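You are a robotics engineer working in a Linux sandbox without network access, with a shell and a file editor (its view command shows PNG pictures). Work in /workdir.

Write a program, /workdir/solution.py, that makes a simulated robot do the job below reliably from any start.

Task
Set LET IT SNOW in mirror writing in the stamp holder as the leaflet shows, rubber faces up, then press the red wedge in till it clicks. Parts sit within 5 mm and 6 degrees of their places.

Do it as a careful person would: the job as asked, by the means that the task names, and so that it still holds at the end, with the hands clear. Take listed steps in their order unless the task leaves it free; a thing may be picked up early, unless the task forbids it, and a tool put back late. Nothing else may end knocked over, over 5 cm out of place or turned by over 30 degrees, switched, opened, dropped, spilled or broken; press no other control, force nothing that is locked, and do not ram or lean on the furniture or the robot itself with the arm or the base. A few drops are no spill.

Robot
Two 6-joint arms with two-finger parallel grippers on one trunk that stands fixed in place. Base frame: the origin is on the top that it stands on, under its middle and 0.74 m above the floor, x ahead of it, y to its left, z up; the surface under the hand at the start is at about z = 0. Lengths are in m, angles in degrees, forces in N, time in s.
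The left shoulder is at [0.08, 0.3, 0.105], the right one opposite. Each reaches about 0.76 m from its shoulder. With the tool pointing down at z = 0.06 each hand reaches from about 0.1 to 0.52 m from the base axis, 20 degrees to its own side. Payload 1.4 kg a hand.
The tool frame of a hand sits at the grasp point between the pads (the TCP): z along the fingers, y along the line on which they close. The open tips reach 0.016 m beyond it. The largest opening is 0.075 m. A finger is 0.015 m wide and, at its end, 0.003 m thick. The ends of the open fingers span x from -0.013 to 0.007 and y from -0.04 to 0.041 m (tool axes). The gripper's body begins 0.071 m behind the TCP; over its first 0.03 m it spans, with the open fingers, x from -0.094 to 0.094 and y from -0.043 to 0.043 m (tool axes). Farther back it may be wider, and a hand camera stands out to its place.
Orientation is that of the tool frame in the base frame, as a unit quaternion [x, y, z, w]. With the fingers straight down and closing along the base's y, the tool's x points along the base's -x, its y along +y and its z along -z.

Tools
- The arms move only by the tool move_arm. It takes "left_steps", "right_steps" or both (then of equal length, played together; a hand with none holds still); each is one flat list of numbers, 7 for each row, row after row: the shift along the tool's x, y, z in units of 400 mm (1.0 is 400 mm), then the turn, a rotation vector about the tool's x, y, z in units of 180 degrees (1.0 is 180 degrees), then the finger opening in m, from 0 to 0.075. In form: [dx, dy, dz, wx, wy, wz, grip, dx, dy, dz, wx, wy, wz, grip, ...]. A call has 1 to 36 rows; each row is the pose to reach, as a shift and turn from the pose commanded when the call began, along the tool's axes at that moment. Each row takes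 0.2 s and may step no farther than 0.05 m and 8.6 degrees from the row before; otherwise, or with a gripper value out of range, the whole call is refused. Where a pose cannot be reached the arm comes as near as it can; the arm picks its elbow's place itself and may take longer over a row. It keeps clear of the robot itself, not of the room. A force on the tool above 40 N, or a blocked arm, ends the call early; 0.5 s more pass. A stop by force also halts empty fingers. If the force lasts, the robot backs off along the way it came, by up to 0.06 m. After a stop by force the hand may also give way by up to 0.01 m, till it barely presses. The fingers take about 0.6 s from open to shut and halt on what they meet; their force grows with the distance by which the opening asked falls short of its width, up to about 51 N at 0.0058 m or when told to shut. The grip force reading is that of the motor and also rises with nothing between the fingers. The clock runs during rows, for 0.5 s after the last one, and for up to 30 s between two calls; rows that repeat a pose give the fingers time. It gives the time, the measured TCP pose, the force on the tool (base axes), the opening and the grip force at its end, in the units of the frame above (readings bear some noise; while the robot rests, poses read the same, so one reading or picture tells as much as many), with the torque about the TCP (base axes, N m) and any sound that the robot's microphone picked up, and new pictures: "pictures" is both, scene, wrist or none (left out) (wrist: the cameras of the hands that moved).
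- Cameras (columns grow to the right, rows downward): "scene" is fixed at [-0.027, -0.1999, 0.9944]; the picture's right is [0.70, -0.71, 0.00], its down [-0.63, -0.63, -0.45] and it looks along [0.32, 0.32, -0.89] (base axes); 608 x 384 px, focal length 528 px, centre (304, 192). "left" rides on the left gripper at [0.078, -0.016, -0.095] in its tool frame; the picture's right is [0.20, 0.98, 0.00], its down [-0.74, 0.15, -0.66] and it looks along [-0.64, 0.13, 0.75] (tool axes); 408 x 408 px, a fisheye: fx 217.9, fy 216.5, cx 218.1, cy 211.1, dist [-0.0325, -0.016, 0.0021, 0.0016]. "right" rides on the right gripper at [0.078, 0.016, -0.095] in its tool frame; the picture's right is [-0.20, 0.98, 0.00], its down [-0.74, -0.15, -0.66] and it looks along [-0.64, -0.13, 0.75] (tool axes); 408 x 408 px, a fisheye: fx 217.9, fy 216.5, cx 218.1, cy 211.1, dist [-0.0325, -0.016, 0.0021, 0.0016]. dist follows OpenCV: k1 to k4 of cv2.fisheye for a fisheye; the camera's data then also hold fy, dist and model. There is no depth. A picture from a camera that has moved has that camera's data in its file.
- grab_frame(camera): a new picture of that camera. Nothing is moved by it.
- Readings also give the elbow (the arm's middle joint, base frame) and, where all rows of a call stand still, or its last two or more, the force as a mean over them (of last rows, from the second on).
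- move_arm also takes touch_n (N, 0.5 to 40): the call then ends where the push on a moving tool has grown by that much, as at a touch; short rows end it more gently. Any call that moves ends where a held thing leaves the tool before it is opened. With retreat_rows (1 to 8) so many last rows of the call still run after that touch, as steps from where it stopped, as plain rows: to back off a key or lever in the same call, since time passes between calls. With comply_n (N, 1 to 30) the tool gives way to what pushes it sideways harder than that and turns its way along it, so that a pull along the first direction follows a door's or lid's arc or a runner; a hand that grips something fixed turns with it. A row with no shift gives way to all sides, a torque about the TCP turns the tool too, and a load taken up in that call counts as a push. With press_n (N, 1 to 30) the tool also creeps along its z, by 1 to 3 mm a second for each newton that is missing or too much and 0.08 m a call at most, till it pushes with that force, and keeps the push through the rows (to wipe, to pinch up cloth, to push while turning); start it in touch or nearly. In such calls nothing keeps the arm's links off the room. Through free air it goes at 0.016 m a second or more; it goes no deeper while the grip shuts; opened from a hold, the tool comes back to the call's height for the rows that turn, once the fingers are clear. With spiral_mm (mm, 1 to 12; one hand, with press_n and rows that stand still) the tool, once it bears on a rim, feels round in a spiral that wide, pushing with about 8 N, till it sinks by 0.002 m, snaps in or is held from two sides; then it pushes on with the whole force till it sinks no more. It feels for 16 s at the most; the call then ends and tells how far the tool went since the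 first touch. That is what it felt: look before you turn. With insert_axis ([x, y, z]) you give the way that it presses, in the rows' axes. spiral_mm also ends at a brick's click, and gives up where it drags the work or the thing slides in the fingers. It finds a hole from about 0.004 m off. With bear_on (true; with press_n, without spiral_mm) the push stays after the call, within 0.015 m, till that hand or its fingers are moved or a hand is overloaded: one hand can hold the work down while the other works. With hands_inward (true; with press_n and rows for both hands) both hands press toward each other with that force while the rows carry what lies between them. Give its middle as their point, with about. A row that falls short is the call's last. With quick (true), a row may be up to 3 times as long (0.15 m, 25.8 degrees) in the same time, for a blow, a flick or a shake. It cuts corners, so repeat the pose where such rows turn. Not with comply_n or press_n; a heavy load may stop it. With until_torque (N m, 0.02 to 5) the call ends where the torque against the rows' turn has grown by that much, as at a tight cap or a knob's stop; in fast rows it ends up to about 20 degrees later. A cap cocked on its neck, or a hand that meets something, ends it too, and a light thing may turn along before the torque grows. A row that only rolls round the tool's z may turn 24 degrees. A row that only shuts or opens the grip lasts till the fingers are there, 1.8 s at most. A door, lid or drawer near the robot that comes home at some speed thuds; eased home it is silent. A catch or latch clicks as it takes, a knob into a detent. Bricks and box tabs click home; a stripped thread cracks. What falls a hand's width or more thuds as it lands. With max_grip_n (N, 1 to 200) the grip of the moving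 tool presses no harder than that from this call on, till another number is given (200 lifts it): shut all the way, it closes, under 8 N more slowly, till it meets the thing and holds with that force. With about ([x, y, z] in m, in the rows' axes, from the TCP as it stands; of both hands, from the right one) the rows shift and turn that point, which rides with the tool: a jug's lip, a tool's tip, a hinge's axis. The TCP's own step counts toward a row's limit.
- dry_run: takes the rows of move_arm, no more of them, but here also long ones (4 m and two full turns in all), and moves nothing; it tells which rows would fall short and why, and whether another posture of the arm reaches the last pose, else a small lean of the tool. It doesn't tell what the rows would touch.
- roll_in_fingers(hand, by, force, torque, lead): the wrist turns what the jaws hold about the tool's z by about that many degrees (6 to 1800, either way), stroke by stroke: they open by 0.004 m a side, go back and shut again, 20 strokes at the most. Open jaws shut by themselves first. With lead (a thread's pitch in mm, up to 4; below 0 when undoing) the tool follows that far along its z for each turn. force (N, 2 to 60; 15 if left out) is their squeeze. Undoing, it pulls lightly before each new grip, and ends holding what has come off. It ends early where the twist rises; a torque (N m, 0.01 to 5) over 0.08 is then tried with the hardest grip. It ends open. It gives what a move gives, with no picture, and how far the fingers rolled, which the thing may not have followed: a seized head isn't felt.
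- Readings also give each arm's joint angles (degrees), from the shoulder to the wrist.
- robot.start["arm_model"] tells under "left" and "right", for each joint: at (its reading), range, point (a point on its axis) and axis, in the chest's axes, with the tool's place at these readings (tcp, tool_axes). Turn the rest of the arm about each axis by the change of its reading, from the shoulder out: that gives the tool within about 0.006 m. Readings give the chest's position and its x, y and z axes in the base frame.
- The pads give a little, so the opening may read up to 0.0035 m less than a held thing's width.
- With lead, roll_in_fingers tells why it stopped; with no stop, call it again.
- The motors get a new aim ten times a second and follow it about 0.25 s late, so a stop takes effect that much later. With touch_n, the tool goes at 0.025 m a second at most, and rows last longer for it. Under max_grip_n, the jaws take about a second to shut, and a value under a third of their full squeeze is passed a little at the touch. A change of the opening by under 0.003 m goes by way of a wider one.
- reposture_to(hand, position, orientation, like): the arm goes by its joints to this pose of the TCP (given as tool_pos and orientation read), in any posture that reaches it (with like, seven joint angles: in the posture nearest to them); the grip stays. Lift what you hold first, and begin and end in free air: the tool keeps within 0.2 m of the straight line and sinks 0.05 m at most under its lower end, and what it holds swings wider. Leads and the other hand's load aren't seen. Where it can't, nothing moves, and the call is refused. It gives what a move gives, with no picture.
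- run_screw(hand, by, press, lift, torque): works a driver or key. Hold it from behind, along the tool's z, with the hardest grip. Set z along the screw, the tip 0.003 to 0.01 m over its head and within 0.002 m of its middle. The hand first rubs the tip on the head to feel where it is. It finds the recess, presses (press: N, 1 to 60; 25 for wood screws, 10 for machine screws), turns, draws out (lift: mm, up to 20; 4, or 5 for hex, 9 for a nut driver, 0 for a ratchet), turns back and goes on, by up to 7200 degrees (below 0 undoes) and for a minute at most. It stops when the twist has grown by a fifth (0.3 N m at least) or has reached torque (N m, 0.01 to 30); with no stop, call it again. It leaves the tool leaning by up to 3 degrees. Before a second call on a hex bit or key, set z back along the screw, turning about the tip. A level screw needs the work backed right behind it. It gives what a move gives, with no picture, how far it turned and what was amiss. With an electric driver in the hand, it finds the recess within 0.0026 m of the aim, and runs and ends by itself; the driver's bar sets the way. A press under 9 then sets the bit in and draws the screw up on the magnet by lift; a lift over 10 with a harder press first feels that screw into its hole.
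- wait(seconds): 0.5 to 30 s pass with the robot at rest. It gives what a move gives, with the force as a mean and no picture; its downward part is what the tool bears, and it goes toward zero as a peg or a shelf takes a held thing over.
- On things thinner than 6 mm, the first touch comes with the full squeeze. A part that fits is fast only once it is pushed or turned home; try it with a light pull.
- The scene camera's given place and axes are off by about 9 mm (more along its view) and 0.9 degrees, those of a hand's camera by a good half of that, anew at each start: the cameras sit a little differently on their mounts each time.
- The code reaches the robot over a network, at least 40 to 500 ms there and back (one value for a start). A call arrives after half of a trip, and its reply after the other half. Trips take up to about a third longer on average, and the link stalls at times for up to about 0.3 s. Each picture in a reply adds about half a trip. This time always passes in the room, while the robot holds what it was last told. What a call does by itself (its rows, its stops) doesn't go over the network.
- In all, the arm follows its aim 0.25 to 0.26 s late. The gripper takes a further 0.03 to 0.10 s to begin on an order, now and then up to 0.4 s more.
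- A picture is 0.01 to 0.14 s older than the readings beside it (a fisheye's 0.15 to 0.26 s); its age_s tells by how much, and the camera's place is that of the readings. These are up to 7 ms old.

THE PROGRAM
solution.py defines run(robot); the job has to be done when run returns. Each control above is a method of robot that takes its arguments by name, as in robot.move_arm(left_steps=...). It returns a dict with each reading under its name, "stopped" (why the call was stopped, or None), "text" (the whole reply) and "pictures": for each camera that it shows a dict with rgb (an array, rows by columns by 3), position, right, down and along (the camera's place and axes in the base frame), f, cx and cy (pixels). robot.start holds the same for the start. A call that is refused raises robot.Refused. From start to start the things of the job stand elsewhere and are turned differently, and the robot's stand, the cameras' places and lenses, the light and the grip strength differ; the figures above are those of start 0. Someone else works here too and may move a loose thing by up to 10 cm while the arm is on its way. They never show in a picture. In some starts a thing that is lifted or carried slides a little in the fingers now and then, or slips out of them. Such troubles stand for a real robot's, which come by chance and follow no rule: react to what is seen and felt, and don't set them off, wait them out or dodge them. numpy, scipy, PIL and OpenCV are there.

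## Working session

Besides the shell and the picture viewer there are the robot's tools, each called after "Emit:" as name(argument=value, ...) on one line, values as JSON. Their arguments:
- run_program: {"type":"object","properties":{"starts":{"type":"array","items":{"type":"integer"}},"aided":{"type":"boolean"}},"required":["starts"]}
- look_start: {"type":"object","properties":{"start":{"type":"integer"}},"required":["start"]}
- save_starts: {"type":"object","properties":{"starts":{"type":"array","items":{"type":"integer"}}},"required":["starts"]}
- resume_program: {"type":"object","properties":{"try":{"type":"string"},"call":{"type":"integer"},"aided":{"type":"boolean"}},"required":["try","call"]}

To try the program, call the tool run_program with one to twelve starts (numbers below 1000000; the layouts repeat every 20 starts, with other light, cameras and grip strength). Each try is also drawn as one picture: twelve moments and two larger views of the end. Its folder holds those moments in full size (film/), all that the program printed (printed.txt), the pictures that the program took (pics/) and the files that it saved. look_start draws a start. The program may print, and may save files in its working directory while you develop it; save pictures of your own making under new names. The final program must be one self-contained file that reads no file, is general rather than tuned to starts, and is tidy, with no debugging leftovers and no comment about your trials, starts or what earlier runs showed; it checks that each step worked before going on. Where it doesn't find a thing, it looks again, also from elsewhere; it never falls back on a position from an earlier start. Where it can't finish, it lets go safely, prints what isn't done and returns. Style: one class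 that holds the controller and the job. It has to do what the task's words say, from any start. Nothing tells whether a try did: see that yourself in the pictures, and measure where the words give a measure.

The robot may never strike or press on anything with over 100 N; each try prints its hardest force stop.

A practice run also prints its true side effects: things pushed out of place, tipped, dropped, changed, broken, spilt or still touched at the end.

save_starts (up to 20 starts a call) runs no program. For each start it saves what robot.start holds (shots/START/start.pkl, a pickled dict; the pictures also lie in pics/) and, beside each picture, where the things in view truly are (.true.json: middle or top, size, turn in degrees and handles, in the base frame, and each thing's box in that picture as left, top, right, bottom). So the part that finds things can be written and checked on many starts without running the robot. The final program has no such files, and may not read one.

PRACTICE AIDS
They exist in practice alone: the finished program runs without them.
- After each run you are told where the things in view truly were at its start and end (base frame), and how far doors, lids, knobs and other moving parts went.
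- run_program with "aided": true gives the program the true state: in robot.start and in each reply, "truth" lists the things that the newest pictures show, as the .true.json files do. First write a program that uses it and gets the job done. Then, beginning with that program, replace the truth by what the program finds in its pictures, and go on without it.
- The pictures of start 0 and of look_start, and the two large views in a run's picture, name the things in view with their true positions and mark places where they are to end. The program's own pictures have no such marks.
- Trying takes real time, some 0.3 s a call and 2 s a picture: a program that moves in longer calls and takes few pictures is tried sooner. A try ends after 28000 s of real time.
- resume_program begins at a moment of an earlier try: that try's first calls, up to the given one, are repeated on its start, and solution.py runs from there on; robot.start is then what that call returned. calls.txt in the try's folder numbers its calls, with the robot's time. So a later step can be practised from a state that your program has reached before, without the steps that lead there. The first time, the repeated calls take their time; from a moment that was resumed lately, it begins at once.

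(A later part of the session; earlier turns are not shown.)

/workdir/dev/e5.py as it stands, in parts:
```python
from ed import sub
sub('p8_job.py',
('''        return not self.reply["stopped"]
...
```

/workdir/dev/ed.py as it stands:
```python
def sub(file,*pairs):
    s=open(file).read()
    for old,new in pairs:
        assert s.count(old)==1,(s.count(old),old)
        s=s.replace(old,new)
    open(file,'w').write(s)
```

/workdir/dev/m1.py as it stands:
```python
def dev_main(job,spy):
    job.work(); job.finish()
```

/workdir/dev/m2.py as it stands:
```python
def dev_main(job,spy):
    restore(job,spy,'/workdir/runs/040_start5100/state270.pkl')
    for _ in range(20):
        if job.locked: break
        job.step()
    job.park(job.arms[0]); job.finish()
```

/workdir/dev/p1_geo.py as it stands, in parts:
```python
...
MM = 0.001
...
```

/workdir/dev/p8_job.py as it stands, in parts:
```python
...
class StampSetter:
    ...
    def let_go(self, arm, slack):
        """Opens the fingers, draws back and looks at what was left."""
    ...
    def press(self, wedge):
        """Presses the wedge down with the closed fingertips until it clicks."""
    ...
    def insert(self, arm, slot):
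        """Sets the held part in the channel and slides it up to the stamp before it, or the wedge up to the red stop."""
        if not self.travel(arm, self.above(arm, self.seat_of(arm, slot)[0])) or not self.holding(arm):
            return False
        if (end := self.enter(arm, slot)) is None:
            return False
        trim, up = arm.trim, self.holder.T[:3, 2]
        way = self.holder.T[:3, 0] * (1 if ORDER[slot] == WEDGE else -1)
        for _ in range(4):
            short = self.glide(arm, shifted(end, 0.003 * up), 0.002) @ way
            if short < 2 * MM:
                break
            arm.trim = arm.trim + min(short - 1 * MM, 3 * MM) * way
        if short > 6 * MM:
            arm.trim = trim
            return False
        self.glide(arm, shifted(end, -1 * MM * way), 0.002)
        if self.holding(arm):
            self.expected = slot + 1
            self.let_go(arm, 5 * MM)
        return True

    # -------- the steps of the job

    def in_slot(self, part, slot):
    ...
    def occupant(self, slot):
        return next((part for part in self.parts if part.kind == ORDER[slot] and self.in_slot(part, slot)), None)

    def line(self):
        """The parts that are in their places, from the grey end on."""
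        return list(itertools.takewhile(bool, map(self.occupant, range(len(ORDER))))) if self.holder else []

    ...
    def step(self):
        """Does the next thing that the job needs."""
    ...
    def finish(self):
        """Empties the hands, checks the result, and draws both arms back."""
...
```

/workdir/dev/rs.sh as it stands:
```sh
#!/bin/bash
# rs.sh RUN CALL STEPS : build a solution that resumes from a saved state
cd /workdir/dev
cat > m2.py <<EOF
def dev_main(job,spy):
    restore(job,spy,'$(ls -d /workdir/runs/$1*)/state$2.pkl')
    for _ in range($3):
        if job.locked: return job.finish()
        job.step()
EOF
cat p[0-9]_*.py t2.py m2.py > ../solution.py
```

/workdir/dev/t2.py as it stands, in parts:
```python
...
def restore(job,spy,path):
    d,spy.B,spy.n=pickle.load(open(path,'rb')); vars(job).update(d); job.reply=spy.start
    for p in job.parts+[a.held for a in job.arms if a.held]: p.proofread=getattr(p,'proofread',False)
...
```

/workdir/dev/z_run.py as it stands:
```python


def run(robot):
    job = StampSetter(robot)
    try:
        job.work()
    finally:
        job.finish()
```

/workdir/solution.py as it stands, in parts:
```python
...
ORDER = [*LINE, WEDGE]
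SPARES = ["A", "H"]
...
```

```bash
cd /workdir/dev; grep -n "TEXT\|sound\|<insert\|<park\|<travel False\|^ *press\|^finish\|^ *pick" ../runs/043_start5100/log.txt | sed 's/  */ /g; s/left hand out of reach, approached as far as the arm can//; s/\[.stopped.*//' | cut -c1-150 | head -60; grep -h "out of reach" -c ../runs/043_start5100/log.txt
```

```text
4: pick wedge@[74.8 14.1 25. ]/-124/up1.00 move(left c2.89 w24 slot11 to[ -52. -184.])
74: TEXT : row 2 (row 2: the arm would meet the robot's body; short by 0.005 m and 0.0 degrees) 
81: TEXT : row 4 (row 4: the arm would meet the robot's body; short by 0.004 m and 0.0 degrees) 
88: TEXT : row 4 (row 4: the arm would meet the robot's body; short by 0.004 m and 0.0 degrees) 
98: TEXT : row 2 (row 2: the arm would meet the robot's body; short by 0.006 m and 0.0 degrees) 
105: TEXT : row 4 (row 4: the arm would meet the robot's body; short by 0.004 m and 0.0 degrees) 
115: TEXT : row 2 (row 2: the arm would meet the robot's body; short by 0.006 m and 0.0 degrees) 
122: TEXT : row 4 (row 4: the arm would meet the robot's body; short by 0.006 m and 0.0 degrees) 
132: TEXT : row 2 (row 2: the arm would meet the robot's body; short by 0.006 m and 0.0 degrees) 
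139: TEXT : row 4 (row 4: the arm would meet the robot's body; short by 0.004 m and 0.0 degrees) 
149: TEXT : row 1 (row 1: the arm would meet the robot's body; short by 0.003 m and 0.0 degrees) 
156: TEXT : row 4 (row 4: the arm would meet the robot's body; short by 0.006 m and 0.0 degrees) 
163: TEXT : row 3 (row 3: the arm would meet the robot's body; short by 0.006 m and 0.0 degrees) 
170: TEXT : row 3 (row 3: the arm would meet the robot's body; short by 0.006 m and 0.0 degrees) 
177: TEXT : row 2 (row 2: the arm would meet the robot's body; short by 0.004 m and 0.0 degrees) 
184: TEXT : row 2 (row 2: the arm would meet the robot's body; short by 0.005 m and 0.0 degrees) 
194: TEXT : row 2 (row 2: the arm would meet the robot's body; short by 0.006 m and 0.0 degrees) 
201: TEXT : row 2 (row 2: the arm would meet the robot's body; short by 0.003 m and 0.0 degrees) 
203: <insert False 3.7s 
253: <park True 0.1s 
267: <park True 0.1s 
304: pick wedge@[-59. -78.9 25. ]/150/up1.00 move(left c3.28 w24 slot11 to[ -53. -184.])
356: TEXT : row 2 (row 2: the arm would meet the robot's body; short by 0.005 m and 0.0 degrees) 
363: TEXT : row 4 (row 4: the arm would meet the robot's body; short by 0.003 m and 0.0 degrees) 
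373: TEXT : row 2 (row 2: the arm would meet the robot's body; short by 0.005 m and 0.0 degrees) 
380: TEXT : row 4 (row 4: the arm would meet the robot's body; short by 0.003 m and 0.0 degrees) 
390: TEXT : row 2 (row 2: the arm would meet the robot's body; short by 0.006 m and 0.0 degrees) 
397: TEXT : row 4 (row 4: the arm would meet the robot's body; short by 0.003 m and 0.0 degrees) 
407: TEXT : row 2 (row 2: the arm would meet the robot's body; short by 0.005 m and 0.0 degrees) 
414: TEXT : row 4 (row 4: the arm would meet the robot's body; short by 0.005 m and 0.0 degrees) 
421: TEXT : row 4 (row 4: the arm would meet the robot's body; short by 0.004 m and 0.0 degrees) 
431: TEXT : row 2 (row 2: the arm would meet the robot's body; short by 0.006 m and 0.0 degrees) 
438: TEXT : row 4 (row 4: the arm would meet the robot's body; short by 0.005 m and 0.0 degrees) 
448: TEXT : row 1 (row 1: the arm would meet the robot's body; short by 0.003 m and 0.0 degrees) 
455: TEXT : row 4 (row 4: the arm would meet the robot's body; short by 0.006 m and 0.0 degrees) 
462: TEXT : row 3 (row 3: the arm would meet the robot's body; short by 0.003 m and 0.0 degrees) 
464: <insert False 3.4s 
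514: <park True 0.0s 
530: <park True 0.1s 
567: pick wedge@[-57.5 -78.4 24.9]/-29/up1.00 move(left c3.60 w24 slot11 to[ -52. -184.])
630: #427 t993.1 l rows2 F[ 1. -7. 6.] w22.7 g45 sound snap
644: TEXT : row 1 (row 1: the arm would meet the robot's body; short by 0.009 m and 1.0 degrees) 
653: <insert True 1.2s 
657:<park True 0.1s 
658:finish
697: <park True 0.0s 
701: <park True 0.1s 
32
```

```bash
cd /workdir/dev; cat p[0-9]_*.py t2.py m1.py > ../solution.py; cp ../solution.py sol_044.py; python3 -m py_compile ../solution.py && echo ok
```

```text
ok
```

Emit:
run_program(starts=[702,705,706,710,711,713,715,717,718,719], aided=true)

```text
start 702: the program ran to its end; ended at 866 s after 364 calls; force stops 0; side effects: none; picture: runs/044_start702/film.png
truly, at the start (base frame, m): stamp holder middle [0.31, 0.02, 0.021], turned -90.0 degrees; letter w stamp middle [0.437, -0.081, 0.024], turned -109.0 degrees; letter o stamp middle [0.484, -0.168, 0.024], turned -144.0 degrees; letter n stamp middle [0.44, -0.025, 0.024], turned -95.0 degrees; letter s stamp middle [0.254, 0.023, 0.024], turned 96.0 degrees; snowflake stamp middle [0.347, 0.21, 0.024], turned 99.0 degrees; letter t stamp middle [0.451, 0.148, 0.024], turned -32.0 degrees; letter i stamp middle [0.342, -0.289, 0.024], turned 22.0 degrees; snowflake stamp middle [0.509, 0.129, 0.024], turned -108.0 degrees; letter t stamp middle [0.46, -0.225, 0.024], turned 14.0 degrees; letter e stamp middle [0.33, 0.276, 0.024], turned 91.0 degrees; letter l stamp middle [0.493, -0.269, 0.024], turned 124.0 degrees; locking wedge middle [0.269, -0.238, 0.025], turned -86.0 degrees; letter h stamp middle [0.465, 0.23, 0.024], turned -90.0 degrees; letter a stamp middle [0.395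, 0.02, 0.024], turned -90.0 degrees; blue project board middle [0.37, 0.02, 0.009], turned -90.0 degrees
truly, at the end (base frame, m): stamp holder middle [0.31, 0.02, 0.021], turned -90.0 degrees; letter w stamp middle [0.31, 0.13, 0.036], turned -90.0 degrees; letter o stamp middle [0.31, 0.11, 0.036], turned -90.0 degrees; letter n stamp middle [0.31, 0.09, 0.036], turned -90.0 degrees; letter s stamp middle [0.31, 0.07, 0.036], turned 90.0 degrees; snowflake stamp middle [0.31, 0.05, 0.036], turned 90.0 degrees; letter t stamp middle [0.31, 0.03, 0.036], turned -90.0 degrees; letter i stamp middle [0.31, 0.01, 0.036], turned 90.0 degrees; snowflake stamp middle [0.31, -0.01, 0.036], turned 90.0 degrees; letter t stamp middle [0.31, -0.03, 0.036], turned -90.0 degrees; letter e stamp middle [0.31, -0.05, 0.036], turned -90.0 degrees; letter l stamp middle [0.31, -0.07, 0.036], turned -90.0 degrees; locking wedge middle [0.31, -0.092, 0.037], turned -91.0 degrees; letter h stamp middle [0.465, 0.23, 0.024], turned -90.0 degrees
Done: the line is set and the wedge has clicked.
t 865.7 calls 364 pics 74 cpu 161

start 705: the program ran to its end; ended at 681 s after 333 calls; force stops 0; side effects: none; picture: runs/044_start705/film.png
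truly, at the start (base frame, m): stamp holder middle [0.31, 0.12, 0.021], turned -90.0 degrees; letter w stamp middle [0.329, 0.404, 0.024], turned -143.0 degrees; letter o stamp middle [0.511, -0.084, 0.024], turned 31.0 degrees; letter n stamp middle [0.414, -0.171, 0.024], turned 109.0 degrees; letter s stamp middle [0.412, 0.224, 0.024], turned -73.0 degrees; snowflake stamp middle [0.328, 0.349, 0.024], turned -46.0 degrees; letter t stamp middle [0.201, 0.014, 0.015], turned -132.0 degrees; letter i stamp middle [0.31, -0.152, 0.024], turned 9.0 degrees; snowflake stamp middle [0.491, 0.148, 0.024], turned 175.0 degrees; letter t stamp middle [0.482, 0.026, 0.024], turned -148.0 degrees; letter e stamp middle [0.256, 0.03, 0.024], turned -15.0 degrees; letter l stamp middle [0.504, 0.213, 0.024], turned -26.0 degrees; locking wedge middle [0.481, 0.071, 0.025], turned 140.0 degrees; letter h stamp middle [0.465, 0.33, 0.024], turned -90.0 degrees; letter a stamp middle [0.395, 0.12, 0.024], turned -90.0 degrees; blue project board middle [0.37, 0.12, 0.009], turned -90.0 degrees
truly, at the end (base frame, m): stamp holder middle [0.31, 0.12, 0.021], turned -90.0 degrees; letter w stamp middle [0.31, 0.23, 0.036], turned -90.0 degrees; letter o stamp middle [0.31, 0.21, 0.036], turned -90.0 degrees; letter n stamp middle [0.31, 0.19, 0.036], turned 90.0 degrees; letter s stamp middle [0.31, 0.17, 0.036], turned -90.0 degrees; snowflake stamp middle [0.31, 0.09, 0.036], turned -90.0 degrees; letter t stamp middle [0.31, 0.13, 0.036], turned -90.0 degrees; letter i stamp middle [0.31, 0.11, 0.036], turned 90.0 degrees; snowflake stamp middle [0.31, 0.15, 0.036], turned 90.0 degrees; letter t stamp middle [0.31, 0.07, 0.036], turned -90.0 degrees; letter e stamp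 middle [0.31, 0.05, 0.036], turned -90.0 degrees; letter l stamp middle [0.31, 0.03, 0.036], turned -90.0 degrees; locking wedge middle [0.31, 0.008, 0.037], turned 90.0 degrees; letter h stamp middle [0.465, 0.33, 0.024], turned -90.0 degrees; blue project board middle [0.37, 0.12, 0.009], turned -90.0 degrees; letter a stamp middle [0.395, 0.12, 0.024], turned -90.0 degrees
Done: the line is set and the wedge has clicked.
t 681.0 calls 333 pics 72 cpu 79

start 706: the program ran to its end; ended at 742 s after 334 calls; force stops 0; side effects: none; picture: runs/044_start706/film.png
truly, at the start (base frame, m): stamp holder middle [0.213, 0.039, 0.021], turned -72.0 degrees; letter w stamp middle [0.384, -0.005, 0.024], turned -40.0 degrees; letter o stamp middle [0.36, 0.272, 0.024], turned 103.0 degrees; letter n stamp middle [0.402, 0.175, 0.024], turned 161.0 degrees; letter s stamp middle [0.213, -0.154, 0.024], turned -22.0 degrees; snowflake stamp middle [0.43, 0.28, 0.024], turned -14.0 degrees; letter t stamp middle [0.4, -0.115, 0.024], turned -169.0 degrees; letter i stamp middle [0.162, -0.188, 0.024], turned 7.0 degrees; snowflake stamp middle [0.453, 0.031, 0.024], turned 123.0 degrees; letter t stamp middle [0.324, -0.229, 0.024], turned -47.0 degrees; letter e stamp middle [0.435, 0.136, 0.024], turned -89.0 degrees; letter l stamp middle [0.426, -0.183, 0.024], turned -72.0 degrees; locking wedge middle [0.312, -0.127, 0.025], turned -113.0 degrees; letter h stamp middle [0.415, 0.235, 0.024], turned -92.0 degrees; letter a stamp middle [0.339, 0.027, 0.024], turned -92.0 degrees; blue project board middle [0.314, 0.028, 0.009], turned -92.0 degrees
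truly, at the end (base frame, m): stamp holder middle [0.213, 0.039, 0.021], turned -72.0 degrees; letter w stamp middle [0.179, 0.143, 0.036], turned -72.0 degrees; letter o stamp middle [0.185, 0.124, 0.036], turned 108.0 degrees; letter n stamp middle [0.191, 0.105, 0.036], turned 108.0 degrees; letter s stamp middle [0.197, 0.086, 0.036], turned -72.0 degrees; snowflake stamp middle [0.222, 0.01, 0.036], turned -72.0 degrees; letter t stamp middle [0.21, 0.048, 0.036], turned -72.0 degrees; letter i stamp middle [0.216, 0.029, 0.036], turned 108.0 degrees; snowflake stamp middle [0.203, 0.067, 0.036], turned 108.0 degrees; letter t stamp middle [0.229, -0.009, 0.036], turned -72.0 degrees; letter e stamp middle [0.235, -0.028, 0.036], turned -72.0 degrees; letter l stamp middle [0.241, -0.047, 0.036], turned -72.0 degrees; locking wedge middle [0.248, -0.067, 0.037], turned 108.0 degrees; letter h stamp middle [0.415, 0.235, 0.024], turned -92.0 degrees; blue project board middle [0.314, 0.028, 0.009], turned -92.0 degrees; letter a stamp middle [0.339, 0.027, 0.024], turned -92.0 degrees
Done: the line is set and the wedge has clicked.
t 742.0 calls 334 pics 70 cpu 127

start 710: the program ran to its end; ended at 837 s after 356 calls; force stops 0; side effects: none; picture: runs/044_start710/film.png
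truly, at the start (base frame, m): stamp holder middle [0.21, 0.02, 0.021], turned -90.0 degrees; letter w stamp middle [0.416, -0.255, 0.024], turned 41.0 degrees; letter o stamp middle [0.365, 0.063, 0.024], turned -47.0 degrees; letter n stamp middle [0.253, -0.247, 0.024], turned -17.0 degrees; letter s stamp middle [0.341, 0.021, 0.024], turned 74.0 degrees; snowflake stamp middle [0.364, 0.269, 0.024], turned 13.0 degrees; letter t stamp middle [0.402, 0.137, 0.024], turned 10.0 degrees; letter i stamp middle [0.125, -0.079, 0.024], turned -121.0 degrees; snowflake stamp middle [0.327, 0.294, 0.024], turned 87.0 degrees; letter t stamp middle [0.278, -0.066, 0.024], turned 66.0 degrees; letter e stamp middle [0.319, -0.099, 0.024], turned 82.0 degrees; letter l stamp middle [0.136, -0.157, 0.024], turned 122.0 degrees; locking wedge middle [0.126, 0.037, 0.025], turned 123.0 degrees; letter h stamp middle [0.365, 0.23, 0.024], turned -90.0 degrees; greeting stamp leaflet middle [0.537, 0.02, 0.133], turned -90.0 degrees; letter a stamp middle [0.295, 0.02, 0.024], turned -90.0 degrees
truly, at the end (base frame, m): stamp holder middle [0.21, 0.02, 0.021], turned -90.0 degrees; letter w stamp middle [0.21, 0.13, 0.036], turned -90.0 degrees; letter o stamp middle [0.21, 0.11, 0.036], turned -90.0 degrees; letter n stamp middle [0.21, 0.09, 0.036], turned 90.0 degrees; letter s stamp middle [0.21, 0.07, 0.036], turned 90.0 degrees; snowflake stamp middle [0.21, 0.05, 0.036], turned -90.0 degrees; letter t stamp middle [0.21, -0.03, 0.036], turned -90.0 degrees; letter i stamp middle [0.21, 0.01, 0.036], turned -90.0 degrees; snowflake stamp middle [0.21, -0.01, 0.036], turned -90.0 degrees; letter t stamp middle [0.21, 0.03, 0.036], turned -90.0 degrees; letter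 e stamp middle [0.21, -0.05, 0.036], turned -90.0 degrees; letter l stamp middle [0.21, -0.07, 0.036], turned -90.0 degrees; locking wedge middle [0.21, -0.092, 0.037], turned 90.0 degrees; letter h stamp middle [0.365, 0.23, 0.024], turned -90.0 degrees
Done: the line is set and the wedge has clicked.
t 837.0 calls 356 pics 76 cpu 128

start 711: the program ran to its end; ended at 835 s after 365 calls; force stops 0; side effects: none; picture: runs/044_start711/film.png
truly, at the start (base frame, m): stamp holder middle [0.314, 0.025, 0.021], turned 86.0 degrees; letter w stamp middle [0.485, -0.041, 0.024], turned 177.0 degrees; letter o stamp middle [0.388, 0.254, 0.024], turned -38.0 degrees; letter n stamp middle [0.462, -0.176, 0.024], turned 108.0 degrees; letter s stamp middle [0.346, -0.224, 0.024], turned -177.0 degrees; snowflake stamp middle [0.325, 0.312, 0.024], turned 103.0 degrees; letter t stamp middle [0.228, 0.082, 0.024], turned -73.0 degrees; letter i stamp middle [0.203, -0.24, 0.015], turned -45.0 degrees; snowflake stamp middle [0.247, 0.022, 0.024], turned -101.0 degrees; letter t stamp middle [0.452, 0.078, 0.024], turned -32.0 degrees; letter e stamp middle [0.436, -0.039, 0.024], turned -176.0 degrees; letter l stamp middle [0.286, -0.164, 0.024], turned 26.0 degrees; locking wedge middle [0.417, -0.18, 0.025], turned 5.0 degrees; letter h stamp middle [0.465, 0.28, 0.024], turned -90.0 degrees; letter a stamp middle [0.395, 0.07, 0.024], turned -90.0 degrees; blue project board middle [0.37, 0.07, 0.009], turned -90.0 degrees
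truly, at the end (base frame, m): stamp holder middle [0.314, 0.025, 0.021], turned 86.0 degrees; letter w stamp middle [0.307, -0.085, 0.036], turned 86.0 degrees; letter o stamp middle [0.308, -0.065, 0.036], turned -94.0 degrees; letter n stamp middle [0.31, -0.045, 0.036], turned -94.0 degrees; letter s stamp middle [0.311, -0.025, 0.036], turned -94.0 degrees; snowflake stamp middle [0.316, 0.055, 0.036], turned 86.0 degrees; letter t stamp middle [0.313, 0.015, 0.036], turned 86.0 degrees; letter i stamp middle [0.314, 0.035, 0.036], turned 86.0 degrees; snowflake stamp middle [0.312, -0.005, 0.036], turned -94.0 degrees; letter t stamp middle [0.317, 0.075, 0.036], turned 86.0 degrees; letter e stamp middle [0.319, 0.095, 0.036], turned 86.0 degrees; letter l stamp middle [0.32, 0.115, 0.036], turned 86.0 degrees; locking wedge middle [0.321, 0.136, 0.037], turned 85.0 degrees; letter h stamp middle [0.465, 0.28, 0.024], turned -90.0 degrees; blue project board middle [0.37, 0.07, 0.009], turned -90.0 degrees; letter a stamp middle [0.395, 0.07, 0.024], turned -90.0 degrees
Done: the line is set and the wedge has clicked.
t 834.8 calls 365 pics 76 cpu 78

start 713: the program ran to its end; ended at 750 s after 341 calls; force stops 0; side effects: none; picture: runs/044_start713/film.png
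truly, at the start (base frame, m): stamp holder middle [0.276, 0.105, 0.021], turned -95.0 degrees; letter w stamp middle [0.433, -0.1, 0.024], turned 134.0 degrees; letter o stamp middle [0.455, 0.037, 0.024], turned -35.0 degrees; letter n stamp middle [0.359, 0.197, 0.024], turned 163.0 degrees; letter s stamp middle [0.207, -0.138, 0.024], turned -94.0 degrees; snowflake stamp middle [0.393, 0.255, 0.024], turned 14.0 degrees; letter t stamp middle [0.285, 0.359, 0.024], turned 166.0 degrees; letter i stamp middle [0.437, 0.165, 0.024], turned -151.0 degrees; snowflake stamp middle [0.258, 0.308, 0.024], turned 29.0 degrees; letter t stamp middle [0.42, 0.106, 0.024], turned 69.0 degrees; letter e stamp middle [0.259, -0.059, 0.024], turned -51.0 degrees; letter l stamp middle [0.334, -0.155, 0.024], turned 145.0 degrees; locking wedge middle [0.432, -0.164, 0.025], turned 110.0 degrees; letter h stamp middle [0.415, 0.33, 0.024], turned -90.0 degrees; letter a stamp middle [0.345, 0.12, 0.024], turned -90.0 degrees; blue project board middle [0.32, 0.12, 0.009], turned -90.0 degrees
truly, at the end (base frame, m): stamp holder middle [0.276, 0.105, 0.021], turned -95.0 degrees; letter w stamp middle [0.285, 0.215, 0.036], turned -95.0 degrees; letter o stamp middle [0.284, 0.195, 0.036], turned -95.0 degrees; letter n stamp middle [0.282, 0.175, 0.036], turned 85.0 degrees; letter s stamp middle [0.28, 0.155, 0.036], turned -95.0 degrees; snowflake stamp middle [0.279, 0.135, 0.036], turned -95.0 degrees; letter t stamp middle [0.272, 0.055, 0.036], turned -95.0 degrees; letter i stamp middle [0.275, 0.095, 0.036], turned 85.0 degrees; snowflake stamp middle [0.274, 0.075, 0.036], turned -95.0 degrees; letter t stamp middle [0.277, 0.115, 0.036], turned -95.0 degrees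; letter e stamp middle [0.27, 0.035, 0.036], turned -95.0 degrees; letter l stamp middle [0.269, 0.015, 0.036], turned -94.0 degrees; locking wedge middle [0.267, -0.006, 0.037], turned 85.0 degrees; letter h stamp middle [0.415, 0.33, 0.024], turned -90.0 degrees; letter a stamp middle [0.345, 0.12, 0.024], turned -90.0 degrees; blue project board middle [0.32, 0.12, 0.009], turned -90.0 degrees
Done: the line is set and the wedge has clicked.
t 750.4 calls 341 pics 74 cpu 95

start 715: the program ran to its end; ended at 838 s after 377 calls; force stops 0; side effects: none; picture: runs/044_start715/film.png
truly, at the start (base frame, m): stamp holder middle [0.31, 0.22, 0.021], turned -90.0 degrees; letter w stamp middle [0.385, 0.157, 0.024], turned 146.0 degrees; letter o stamp middle [0.48, 0.388, 0.024], turned 42.0 degrees; letter n stamp middle [0.44, 0.054, 0.024], turned -22.0 degrees; letter s stamp middle [0.446, 0.222, 0.024], turned 36.0 degrees; snowflake stamp middle [0.375, 0.407, 0.024], turned -49.0 degrees; letter t stamp middle [0.354, 0.01, 0.024], turned -97.0 degrees; letter i stamp middle [0.25, 0.314, 0.024], turned -176.0 degrees; snowflake stamp middle [0.454, 0.297, 0.024], turned 104.0 degrees; letter t stamp middle [0.294, -0.039, 0.024], turned -51.0 degrees; letter e stamp middle [0.317, 0.484, 0.024], turned 13.0 degrees; letter l stamp middle [0.512, -0.078, 0.024], turned -110.0 degrees; locking wedge middle [0.231, -0.047, 0.025], turned -95.0 degrees; letter a stamp middle [0.395, 0.22, 0.024], turned -90.0 degrees; blue project board middle [0.37, 0.22, 0.009], turned -90.0 degrees; letter h stamp middle [0.465, 0.43, 0.024], turned -90.0 degrees
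truly, at the end (base frame, m): stamp holder middle [0.31, 0.22, 0.021], turned -90.0 degrees; letter w stamp middle [0.31, 0.33, 0.036], turned -90.0 degrees; letter o stamp middle [0.31, 0.31, 0.036], turned -90.0 degrees; letter n stamp middle [0.31, 0.29, 0.036], turned -90.0 degrees; letter s stamp middle [0.31, 0.27, 0.036], turned -90.0 degrees; snowflake stamp middle [0.31, 0.19, 0.036], turned -90.0 degrees; letter t stamp middle [0.31, 0.23, 0.036], turned -90.0 degrees; letter i stamp middle [0.31, 0.21, 0.036], turned 90.0 degrees; snowflake stamp middle [0.31, 0.25, 0.036], turned -90.0 degrees; letter t stamp middle [0.31, 0.17, 0.036], turned -90.0 degrees; letter e stamp middle [0.31, 0.15, 0.036], turned -90.0 degrees; letter l stamp middle [0.31, 0.13, 0.036], turned -90.0 degrees; locking wedge middle [0.31, 0.108, 0.037], turned -90.0 degrees; letter h stamp middle [0.465, 0.43, 0.024], turned -90.0 degrees; blue project board middle [0.37, 0.22, 0.009], turned -90.0 degrees; letter a stamp middle [0.395, 0.22, 0.024], turned -90.0 degrees
The stamp W has slipped out of the fingers.
The stamp O has slipped out of the fingers.
Done: the line is set and the wedge has clicked.
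t 838.0 calls 377 pics 81 cpu 94

start 717: the program ran to its end; ended at 662 s after 307 calls; force stops 0; side effects: none; picture: runs/044_start717/film.png
truly, at the start (base frame, m): stamp holder middle [0.26, 0.12, 0.021], turned -90.0 degrees; letter w stamp middle [0.44, 0.154, 0.024], turned -54.0 degrees; letter o stamp middle [0.329, 0.023, 0.024], turned 37.0 degrees; letter n stamp middle [0.34, -0.036, 0.024], turned -28.0 degrees; letter s stamp middle [0.443, 0.221, 0.024], turned 69.0 degrees; snowflake stamp middle [0.292, 0.338, 0.024], turned -172.0 degrees; letter t stamp middle [0.459, 0.356, 0.024], turned 78.0 degrees; letter i stamp middle [0.393, 0.159, 0.024], turned -30.0 degrees; snowflake stamp middle [0.184, 0.092, 0.024], turned 172.0 degrees; letter t stamp middle [0.171, 0.005, 0.024], turned 178.0 degrees; letter e stamp middle [0.443, 0.04, 0.024], turned 81.0 degrees; letter l stamp middle [0.304, -0.158, 0.024], turned -68.0 degrees; locking wedge middle [0.387, -0.01, 0.025], turned 14.0 degrees; letter h stamp middle [0.415, 0.33, 0.024], turned -90.0 degrees; letter a stamp middle [0.345, 0.12, 0.024], turned -90.0 degrees; blue project board middle [0.32, 0.12, 0.009], turned -90.0 degrees
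truly, at the end (base frame, m): stamp holder middle [0.26, 0.12, 0.021], turned -90.0 degrees; letter w stamp middle [0.26, 0.23, 0.036], turned -90.0 degrees; letter o stamp middle [0.26, 0.21, 0.036], turned 90.0 degrees; letter n stamp middle [0.26, 0.19, 0.036], turned -90.0 degrees; letter s stamp middle [0.26, 0.17, 0.036], turned 90.0 degrees; snowflake stamp middle [0.26, 0.09, 0.036], turned 90.0 degrees; letter t stamp middle [0.26, 0.07, 0.036], turned -90.0 degrees; letter i stamp middle [0.26, 0.11, 0.036], turned -90.0 degrees; snowflake stamp middle [0.26, 0.15, 0.036], turned 90.0 degrees; letter t stamp middle [0.26, 0.13, 0.036], turned -90.0 degrees; letter e stamp middle [0.26, 0.05, 0.036], turned -90.0 degrees; letter l stamp middle [0.26, 0.029, 0.036], turned -90.0 degrees; locking wedge middle [0.26, 0.008, 0.037], turned -90.0 degrees; letter h stamp middle [0.415, 0.33, 0.024], turned -90.0 degrees; letter a stamp middle [0.345, 0.12, 0.024], turned -90.0 degrees; blue project board middle [0.32, 0.12, 0.009], turned -90.0 degrees
Done: the line is set and the wedge has clicked.
t 662.0 calls 307 pics 67 cpu 87

start 718: the program ran to its end; ended at 715 s after 336 calls; force stops 0; side effects: none; picture: runs/044_start718/film.png
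truly, at the start (base frame, m): stamp holder middle [0.257, 0.232, 0.021], turned -89.0 degrees; letter w stamp middle [0.249, 0.06, 0.024], turned 7.0 degrees; letter o stamp middle [0.288, 0.427, 0.024], turned 46.0 degrees; letter n stamp middle [0.455, 0.43, 0.024], turned 152.0 degrees; letter s stamp middle [0.187, -0.037, 0.024], turned -143.0 degrees; snowflake stamp middle [0.317, 0.298, 0.024], turned 0.0 degrees; letter t stamp middle [0.397, 0.28, 0.024], turned -164.0 degrees; letter i stamp middle [0.446, 0.174, 0.024], turned 153.0 degrees; snowflake stamp middle [0.313, 0.352, 0.024], turned -39.0 degrees; letter t stamp middle [0.342, 0.017, 0.024], turned 48.0 degrees; letter e stamp middle [0.228, 0.431, 0.024], turned -97.0 degrees; letter l stamp middle [0.279, -0.022, 0.024], turned 103.0 degrees; locking wedge middle [0.461, -0.023, 0.025], turned -127.0 degrees; letter a stamp middle [0.342, 0.233, 0.024], turned -89.0 degrees; blue project board middle [0.317, 0.233, 0.009], turned -89.0 degrees; letter h stamp middle [0.409, 0.445, 0.024], turned -89.0 degrees
truly, at the end (base frame, m): stamp holder middle [0.257, 0.232, 0.021], turned -89.0 degrees; letter w stamp middle [0.256, 0.342, 0.036], turned -89.0 degrees; letter o stamp middle [0.256, 0.322, 0.036], turned -89.0 degrees; letter n stamp middle [0.256, 0.302, 0.036], turned -89.0 degrees; letter s stamp middle [0.256, 0.282, 0.036], turned -89.0 degrees; snowflake stamp middle [0.257, 0.262, 0.036], turned -89.0 degrees; letter t stamp middle [0.257, 0.242, 0.036], turned -89.0 degrees; letter i stamp middle [0.257, 0.222, 0.036], turned 91.0 degrees; snowflake stamp middle [0.258, 0.202, 0.036], turned -89.0 degrees; letter t stamp middle [0.258, 0.182, 0.036], turned -89.0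 degrees; letter e stamp middle [0.258, 0.162, 0.036], turned -89.0 degrees; letter l stamp middle [0.259, 0.142, 0.036], turned -89.0 degrees; locking wedge middle [0.259, 0.121, 0.037], turned -89.0 degrees; letter h stamp middle [0.409, 0.445, 0.024], turned -89.0 degrees; letter a stamp middle [0.342, 0.234, 0.024], turned -89.0 degrees; blue project board middle [0.317, 0.233, 0.009], turned -89.0 degrees
Done: the line is set and the wedge has clicked.
t 714.7 calls 336 pics 77 cpu 89

start 719: the program ran to its end; ended at 933 s after 384 calls; force stops 0; side effects: none; picture: runs/044_start719/film.png
truly, at the start (base frame, m): stamp holder middle [0.273, 0.165, 0.021], turned 103.0 degrees; letter w stamp middle [0.405, -0.167, 0.024], turned -167.0 degrees; letter o stamp middle [0.48, 0.335, 0.024], turned 98.0 degrees; letter n stamp middle [0.504, 0.271, 0.024], turned -2.0 degrees; letter s stamp middle [0.324, -0.015, 0.024], turned 1.0 degrees; snowflake stamp middle [0.325, 0.331, 0.024], turned -75.0 degrees; letter t stamp middle [0.463, 0.066, 0.024], turned 28.0 degrees; letter i stamp middle [0.467, 0.229, 0.024], turned 140.0 degrees; snowflake stamp middle [0.435, -0.107, 0.024], turned -10.0 degrees; letter t stamp middle [0.507, -0.223, 0.024], turned 167.0 degrees; letter e stamp middle [0.45, 0.176, 0.024], turned 101.0 degrees; letter l stamp middle [0.41, -0.234, 0.024], turned 53.0 degrees; locking wedge middle [0.332, -0.089, 0.025], turned -23.0 degrees; letter h stamp middle [0.465, 0.28, 0.024], turned -90.0 degrees; letter a stamp middle [0.395, 0.07, 0.024], turned -90.0 degrees; blue project board middle [0.37, 0.07, 0.009], turned -90.0 degrees
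truly, at the end (base frame, m): stamp holder middle [0.273, 0.165, 0.021], turned 103.0 degrees; letter w stamp middle [0.297, 0.058, 0.036], turned 103.0 degrees; letter o stamp middle [0.293, 0.077, 0.036], turned 103.0 degrees; letter n stamp middle [0.289, 0.097, 0.036], turned -77.0 degrees; letter s stamp middle [0.284, 0.116, 0.036], turned 103.0 degrees; snowflake stamp middle [0.28, 0.136, 0.036], turned -78.0 degrees; letter t stamp middle [0.275, 0.155, 0.036], turned 102.0 degrees; letter i stamp middle [0.271, 0.175, 0.036], turned 102.0 degrees; snowflake stamp middle [0.267, 0.194, 0.036], turned -78.0 degrees; letter t stamp middle [0.262, 0.214, 0.036], turned 102.0 degrees; letter e stamp middle [0.258, 0.233, 0.036], turned 102.0 degrees; letter l stamp middle [0.254, 0.253, 0.036], turned 102.0 degrees; locking wedge middle [0.249, 0.274, 0.037], turned 103.0 degrees; letter h stamp middle [0.465, 0.28, 0.024], turned -90.0 degrees; blue project board middle [0.37, 0.07, 0.009], turned -90.0 degrees; letter a stamp middle [0.395, 0.07, 0.024], turned -90.0 degrees
Done: the line is set and the wedge has clicked.
t 932.6 calls 384 pics 78 cpu 78
```

```bash
cd /workdir/dev; for d in ../runs/044*; do echo "== $d"; grep "TEXT\|sound\|<insert False\|<park False\|<travel False\|<pick False\|<put_down False\|^ *search\|Trace" $d/log.txt | sed 's/  */ /g; s/hand out of reach, approached as far as the arm can//; s/\[.stopped.*//; s/#[0-9]* t[0-9.]*//' | cut -c1-130 | uniq -c | head -14; done; grep -h "HELD" ../runs/044*/log.txt | grep -v "moved\[-*0.0 -*0.0 -*0.0" | sed 's/.*HELD//' | cut -c1-110 | head -20
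```

```text
== ../runs/044_start702
      1   r rows2 F[-1. -1. 3.] w0.0 g40 sound snap
== ../runs/044_start705
      1   l rows2 F[ 2. -1. 8.] w0.0 g40 sound snap
== ../runs/044_start706
      1   r rows2 F[ 0. -0. 5.] w0.0 g46 sound snap
== ../runs/044_start710
      1   r rows2 F[1. 0. 6.] w0.0 g46 sound snap
== ../runs/044_start711
      1   l rows1 F[ 3. -1. 12.] w0.0 g38 sound snap
== ../runs/044_start713
      1   r rows2 F[2. 1. 5.] w0.0 g42 sound snap
== ../runs/044_start715
      1  <insert False 0.9s 
      1  search [-98. -59.3 77.2] <function StampSetter.step.<lo
      1  <pick False 1.9s 
      1  <insert False 0.2s 
      1  search [-82.1 -61.4 100.9] <function StampSetter.step.<lo
      1  <pick False 0.3s 
      1  <pick False 0.8s 
      1   l rows2 F[0. 0. 4.] w0.0 g40 sound snap
== ../runs/044_start717
      1   r rows2 F[ 0. -0. 3.] w0.0 g44 sound snap
== ../runs/044_start718
      1  <pick False 1.5s 
      1  search [-46.1 80.9 24. ] <function StampSetter.step.<lo
      1  <pick False 1.8s 
      1  search [180.2 -99.6 24. ] <function StampSetter.step.<lo
      1   r rows2 F[-1. 4. 2.] w23.1 g49 sound snap
== ../runs/044_start719
      1  <pick False 2.7s 
      1   l rows2 F[0. 1. 4.] w0.0 g39 sound snap
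 sure1 moved[-1.8 0.3 -0.8 0.0 0.1 -0.0] O e[ 0.9  0.3 -0.9] 0.2 tilt0
```

```bash
cd /workdir/dev; cat > e6.py <<'EOF'
from ed import sub
sub('p8_job.py',
('''            self.let_go(arm, 5 * MM)
        return True
''','''            self.let_go(arm, 5 * MM)
        if self.locked and (wedge := self.occupant(slot)):
            self.press(wedge)  # It caught as it went in; this makes sure that it is home.
        return True
'''))
EOF
PYTHONPATH=. python3 e6.py; ls ../runs/044_start718/ | grep state | sed 's/state//;s/.pkl//' | sort -n | tail -4 | tr '\n' ' '; grep -n "sound" ../runs/044_start718/log.txt
```

```text
267 286 292 306 1226:      #324 t693.9 r rows2 F[-1.  4.  2.] w23.1 g49  sound snap
```

```bash
cd /workdir/dev; ./rs.sh 044_start718 306 5; python3 -m py_compile ../solution.py && echo ok
```

```text
ok
```

Emit:
resume_program(try="044_start718", call=306, aided=true)

```text
start 718: the program ran to its end; ended at 722 s after 37 calls; force stops 0; side effects: none; picture: runs/045_start718/film.png
truly, at the start (base frame, m): stamp holder middle [0.257, 0.232, 0.021], turned -89.0 degrees; letter w stamp middle [0.249, 0.06, 0.024], turned 7.0 degrees; letter o stamp middle [0.288, 0.427, 0.024], turned 46.0 degrees; letter n stamp middle [0.455, 0.43, 0.024], turned 152.0 degrees; letter s stamp middle [0.187, -0.037, 0.024], turned -143.0 degrees; snowflake stamp middle [0.317, 0.298, 0.024], turned 0.0 degrees; letter t stamp middle [0.397, 0.28, 0.024], turned -164.0 degrees; letter i stamp middle [0.446, 0.174, 0.024], turned 153.0 degrees; snowflake stamp middle [0.313, 0.352, 0.024], turned -39.0 degrees; letter t stamp middle [0.342, 0.017, 0.024], turned 48.0 degrees; letter e stamp middle [0.228, 0.431, 0.024], turned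 -97.0 degrees; letter l stamp middle [0.279, -0.022, 0.024], turned 103.0 degrees; locking wedge middle [0.461, -0.023, 0.025], turned -127.0 degrees; letter a stamp middle [0.342, 0.233, 0.024], turned -89.0 degrees; blue project board middle [0.317, 0.233, 0.009], turned -89.0 degrees; letter h stamp middle [0.409, 0.445, 0.024], turned -89.0 degrees
truly, at the end (base frame, m): stamp holder middle [0.257, 0.232, 0.021], turned -89.0 degrees; letter w stamp middle [0.256, 0.342, 0.036], turned -89.0 degrees; letter o stamp middle [0.256, 0.322, 0.036], turned -89.0 degrees; letter n stamp middle [0.256, 0.302, 0.036], turned -89.0 degrees; letter s stamp middle [0.256, 0.282, 0.036], turned -89.0 degrees; snowflake stamp middle [0.257, 0.262, 0.036], turned -89.0 degrees; letter t stamp middle [0.257, 0.242, 0.036], turned -89.0 degrees; letter i stamp middle [0.257, 0.222, 0.036], turned 91.0 degrees; snowflake stamp middle [0.258, 0.202, 0.036], turned -89.0 degrees; letter t stamp middle [0.258, 0.182, 0.036], turned -89.0 degrees; letter e stamp middle [0.258, 0.162, 0.036], turned -89.0 degrees; letter l stamp middle [0.259, 0.142, 0.036], turned -89.0 degrees; locking wedge middle [0.259, 0.121, 0.037], turned -89.0 degrees; letter h stamp middle [0.409, 0.445, 0.024], turned -89.0 degrees; letter a stamp middle [0.342, 0.234, 0.024], turned -89.0 degrees; blue project board middle [0.317, 0.233, 0.009], turned -89.0 degrees
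Done: the line is set and the wedge has clicked.
t 722.1 calls 343 pics 78 cpu 5
```

```bash
cd /workdir/dev; sed -n '/sound/,/finish/p' ../runs/045_start718/log.txt | grep "#\|press" | sed 's/  */ /g' | cut -c1-100; cat p[0-9]_*.py z_run.py > ../solution.py; cp ../solution.py final_046.py; python3 -m py_compile ../solution.py && echo compiled; python3 -m pyflakes ../solution.py 2>&1 | head; grep -n "open(\|pickle\|truth\|print(" ../solution.py; grep -c "^class " ../solution.py; wc -l ../solution.py; awk 'length>130' ../solution.py | wc -l; python3 - <<'EOF'
import ast,re
s=open('/workdir/solution.py').read(); t=ast.parse(s)
names=[n.name for n in ast.walk(t) if isinstance(n,ast.FunctionDef)]+[x.id for n in t.body if isinstance(n,ast.Assign) for tt in n.targets for x in ast.walk(tt) if isinstance(x,ast.Name)]
print('unused',[n for n in names if len(re.findall(r'\b'+n+r'\b',s))<2])
EOF
```

```text
 #333 t705.6 l rows1 F[ 2. -1. 12.] w0.0 g36 sound snap
 #334 t706.6 l rows2 F[-1. -0. -2.] w0.0 g35 
 <press None 0.4s 
compiled
python3.13: No module named pyflakes
1464:                print("The", name_of(part), "has shifted in the fingers.")
1706:            print("The", name_of(arm.held), "has slipped out of the fingers.")
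2015:            print("Not done. Not seen in place:", ", ".join(missing) or "nothing", "- wedge locked:", self.locked)
2017:            print("Done: the line is set and the wedge has clicked.")
1
2025 ../solution.py
0
unused ['run', '__init__']
```

```bash
cd /workdir/dev; cat > e7.py <<'EOF'
from ed import sub
sub('p8_job.py',
('''        if self.locked and (wedge := self.occupant(slot)):
            self.press(wedge)  # It caught as it went in; this makes sure that it is home.
''','''        if self.locked and len(self.line()) == len(ORDER):
            self.press(self.line()[-1])  # It caught as it went in; this makes sure that it is home.
'''))
EOF
PYTHONPATH=. python3 e7.py; cat > m2.py <<'EOF'
def dev_main(job,spy):
    restore(job,spy,'/workdir/runs/044_start718/state306.pkl')
    for _ in range(6):
        if job.locked: break
        job.step()
    job.press(job.line()[-1])
    job.holder=None; job.parts=[p for p in job.parts if p.kind in SPARES]
    job.finish()
EOF
cat p[0-9]_*.py t2.py m2.py > ../solution.py
```

```text
(no output)
```

Emit:
resume_program(try="044_start718", call=306, aided=true)

```text
start 718: the program ran to its end; ended at 775 s after 60 calls; force stops 0; side effects: none; picture: runs/046_start718/film.png
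truly, at the start (base frame, m): stamp holder middle [0.257, 0.232, 0.021], turned -89.0 degrees; letter w stamp middle [0.249, 0.06, 0.024], turned 7.0 degrees; letter o stamp middle [0.288, 0.427, 0.024], turned 46.0 degrees; letter n stamp middle [0.455, 0.43, 0.024], turned 152.0 degrees; letter s stamp middle [0.187, -0.037, 0.024], turned -143.0 degrees; snowflake stamp middle [0.317, 0.298, 0.024], turned 0.0 degrees; letter t stamp middle [0.397, 0.28, 0.024], turned -164.0 degrees; letter i stamp middle [0.446, 0.174, 0.024], turned 153.0 degrees; snowflake stamp middle [0.313, 0.352, 0.024], turned -39.0 degrees; letter t stamp middle [0.342, 0.017, 0.024], turned 48.0 degrees; letter e stamp middle [0.228, 0.431, 0.024], turned -97.0 degrees; letter l stamp middle [0.279, -0.022, 0.024], turned 103.0 degrees; locking wedge middle [0.461, -0.023, 0.025], turned -127.0 degrees; letter a stamp middle [0.342, 0.233, 0.024], turned -89.0 degrees; blue project board middle [0.317, 0.233, 0.009], turned -89.0 degrees; letter h stamp middle [0.409, 0.445, 0.024], turned -89.0 degrees
truly, at the end (base frame, m): stamp holder middle [0.257, 0.232, 0.021], turned -89.0 degrees; letter w stamp middle [0.256, 0.342, 0.036], turned -89.0 degrees; letter o stamp middle [0.256, 0.322, 0.036], turned -89.0 degrees; letter n stamp middle [0.256, 0.302, 0.036], turned -89.0 degrees; letter s stamp middle [0.256, 0.282, 0.036], turned -89.0 degrees; snowflake stamp middle [0.257, 0.262, 0.036], turned -89.0 degrees; letter t stamp middle [0.257, 0.242, 0.036], turned -89.0 degrees; letter i stamp middle [0.257, 0.222, 0.036], turned 91.0 degrees; snowflake stamp middle [0.258, 0.202, 0.036], turned -89.0 degrees; letter t stamp middle [0.258, 0.182, 0.036], turned -89.0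 degrees; letter e stamp middle [0.258, 0.162, 0.036], turned -89.0 degrees; letter l stamp middle [0.259, 0.142, 0.036], turned -89.0 degrees; locking wedge middle [0.259, 0.121, 0.037], turned -89.0 degrees; letter h stamp middle [0.409, 0.445, 0.024], turned -89.0 degrees; letter a stamp middle [0.342, 0.234, 0.024], turned -89.0 degrees; blue project board middle [0.317, 0.233, 0.009], turned -89.0 degrees
Not done. Not seen in place: W, O, N, S, *, T, I, *, T, E, L, wedge - wedge locked: True
t 774.8 calls 366 pics 83 cpu 19
```

```bash
cd /workdir/dev; sed -n '/sound/,$p' ../runs/046_start718/log.txt | grep -v "glide\|observe\|travel\|<look\|park" | sed 's/  */ /g; s/surprise.*//' | cut -c1-170 | tail -62
```

```text
 #344 t721.7 l rows2 F[1. 0. 3.] w0.0 g35 
 #345 t722.5 l rows1 F[ 2. -1. 14.] w0.0 g35 
 #346 t723.5 l rows2 F[-1. 1. -2.] w0.0 g36 
<press None 0.3s 
finish
 inspect_line
 <inspect_line None 0.0s 
 search [111.9 -57.7 37. ] <function StampSetter.look_aga
 look_at [111.9 -57.7 20. ] 0.2
 #347 t726.2 l rows10 F[-2. -0. -1.] w75.1 g0 
 #348 t727.4 l rows3 F[-1. 1. -0.] w75.1 g0 
 view77 call#348 located1 
 known HA*TL | * e[ -6.1 0. -12. ] 0.7 tilt0 ; T e[ -4.6 0.2 -12. ] -0.2 tilt0 ; L e[ -1.7 -1. -12. ] -1.5 tilt0
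 TRUE holder [ -0. -60. 21.] -0.0 L[90. 0.4 15. ]-0/0 wedge[111. 0.1 16. ]-0/0
 <search None 6.9s 
 inspect_line
 look_at [-100.9 -59.9 41. ] 0.15
 #349 t736.8 l rows9 F[ 1. 0. -0.] w75.1 g0 
 #350 t738.0 l rows3 F[ 1. -1. 1.] w75.1 g0 
 view78 call#350 located1 
 known HAwNO | O e[-0.1 -0.1 -0. ] -6.3 tilt0 ; holder e[-15. 0.2 0. ] 0.1 tilt0
 TRUE holder [ -0. -60. 21.] -0.0 L[90. 0.4 15. ]-0/0 wedge[111. 0.1 16. ]-0/0
 look_at [-15. -59.8 41. ] 0.15
 #351 t741.9 l rows9 F[ 2. -1. -1.] w75.1 g0 
 #352 t743.1 l rows3 F[ 0. 0. -0.] w75.1 g0 
 view79 call#352 located1 
 known HAwNOTIW | holder e[-14.9 -0. 0. ] 0.1 tilt0
 TRUE holder [ -0. -60. 21.] -0.0 L[90. 0.4 15. ]-0/0 wedge[111. 0.1 16. ]-0/0
 look_at [ 70.1 -59.9 41. ] 0.15
 #353 t745.1 l rows1 F[-2. 0. -1.] w75.1 g0 
 #354 t746.5 l rows4 F[-1. 0. -1.] w75.1 g0 
 #355 t747.7 l rows3 F[-1. 2. -0.] w75.1 g0 
 view80 call#355 located1 
 known HAwNOTIWTS | wedge notruth ; holder e[-14.5 0.1 0. ] 0.0 tilt0
 TRUE holder [ -0. -60. 21.] -0.0 L[90. 0.4 15. ]-0/0 wedge[111. 0.1 16. ]-0/0
 <inspect_line None 3.7s 
 inspect_line
 look_at [-99.6 -60. 41. ] 0.15
 #356 t749.7 l rows1 F[-2. 1. -0.] w75.1 g0 
 #357 t752.1 l rows9 F[ 1. -1. 0.] w75.1 g0 
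 #358 t753.4 l rows3 F[ 1. -1. 1.] w75.1 g0 
 view81 call#358 located1 
 known HAwNOTIWTS**E | S e[ 0. 0.5 -0. ] 1.7 tilt0 ; * e[ 0.8 -0.1 -0. ] -1.3 tilt0 ; E e[ 0.4 0.2 -0. ] -1.8 tilt0 ; holder e[-14.7 0.2 0. ] 0.1 tilt0
 TRUE holder [ -0. -60. 21.] -0.0 L[90. 0.4 15. ]-0/0 wedge[111. 0.1 16. ]-0/0
 look_at [-14.7 -59.8 41. ] 0.15
 #359 t756.3 l rows1 F[-1. 1. -0.] w75.1 g0 
 #360 t757.9 l rows5 F[-1. 0. 0.] w75.1 g0 
 #361 t759.1 l rows3 F[-0. 2. 1.] w75.1 g0 
 view82 call#361 located1 
 known HAwNOTIWTS**E | S e[ 0.3 0.6 -0. ] 1.6 tilt0 ; holder e[-14.7 0.1 0. ] 0.0 tilt0
 TRUE holder [ -0. -60. 21.] -0.0 L[90. 0.4 15. ]-0/0 wedge[111. 0.1 16. ]-0/0
 look_at [ 70.3 -59.9 41. ] 0.15
 #362 t762.1 l rows1 F[-1. 1. 0.] w75.1 g0 
 #363 t763.5 l rows4 F[-1. 2. -0.] w75.1 g0 
 #364 t764.8 l rows3 F[-0. 2. -0.] w75.1 g0 
 view83 call#364 located1 
 known HAwNOTIWTS**E | wedge notruth ; E e[-3.3 1.7 1.9] 1.6 tilt0 ; holder e[-15. 0.1 0. ] -0.0 tilt0
 TRUE holder [ -0. -60. 21.] -0.0 L[90. 0.4 15. ]-0/0 wedge[111. 0.1 16. ]-0/0
 <inspect_line None 5.7s 
 #365 t774.0 l rows36 F[ 0. 1. -0.] w75.1 g0 
 #366 t774.8 r rows1 F[0. 0. 0.] w34.0 g0 
<finish None 16.4s 
```

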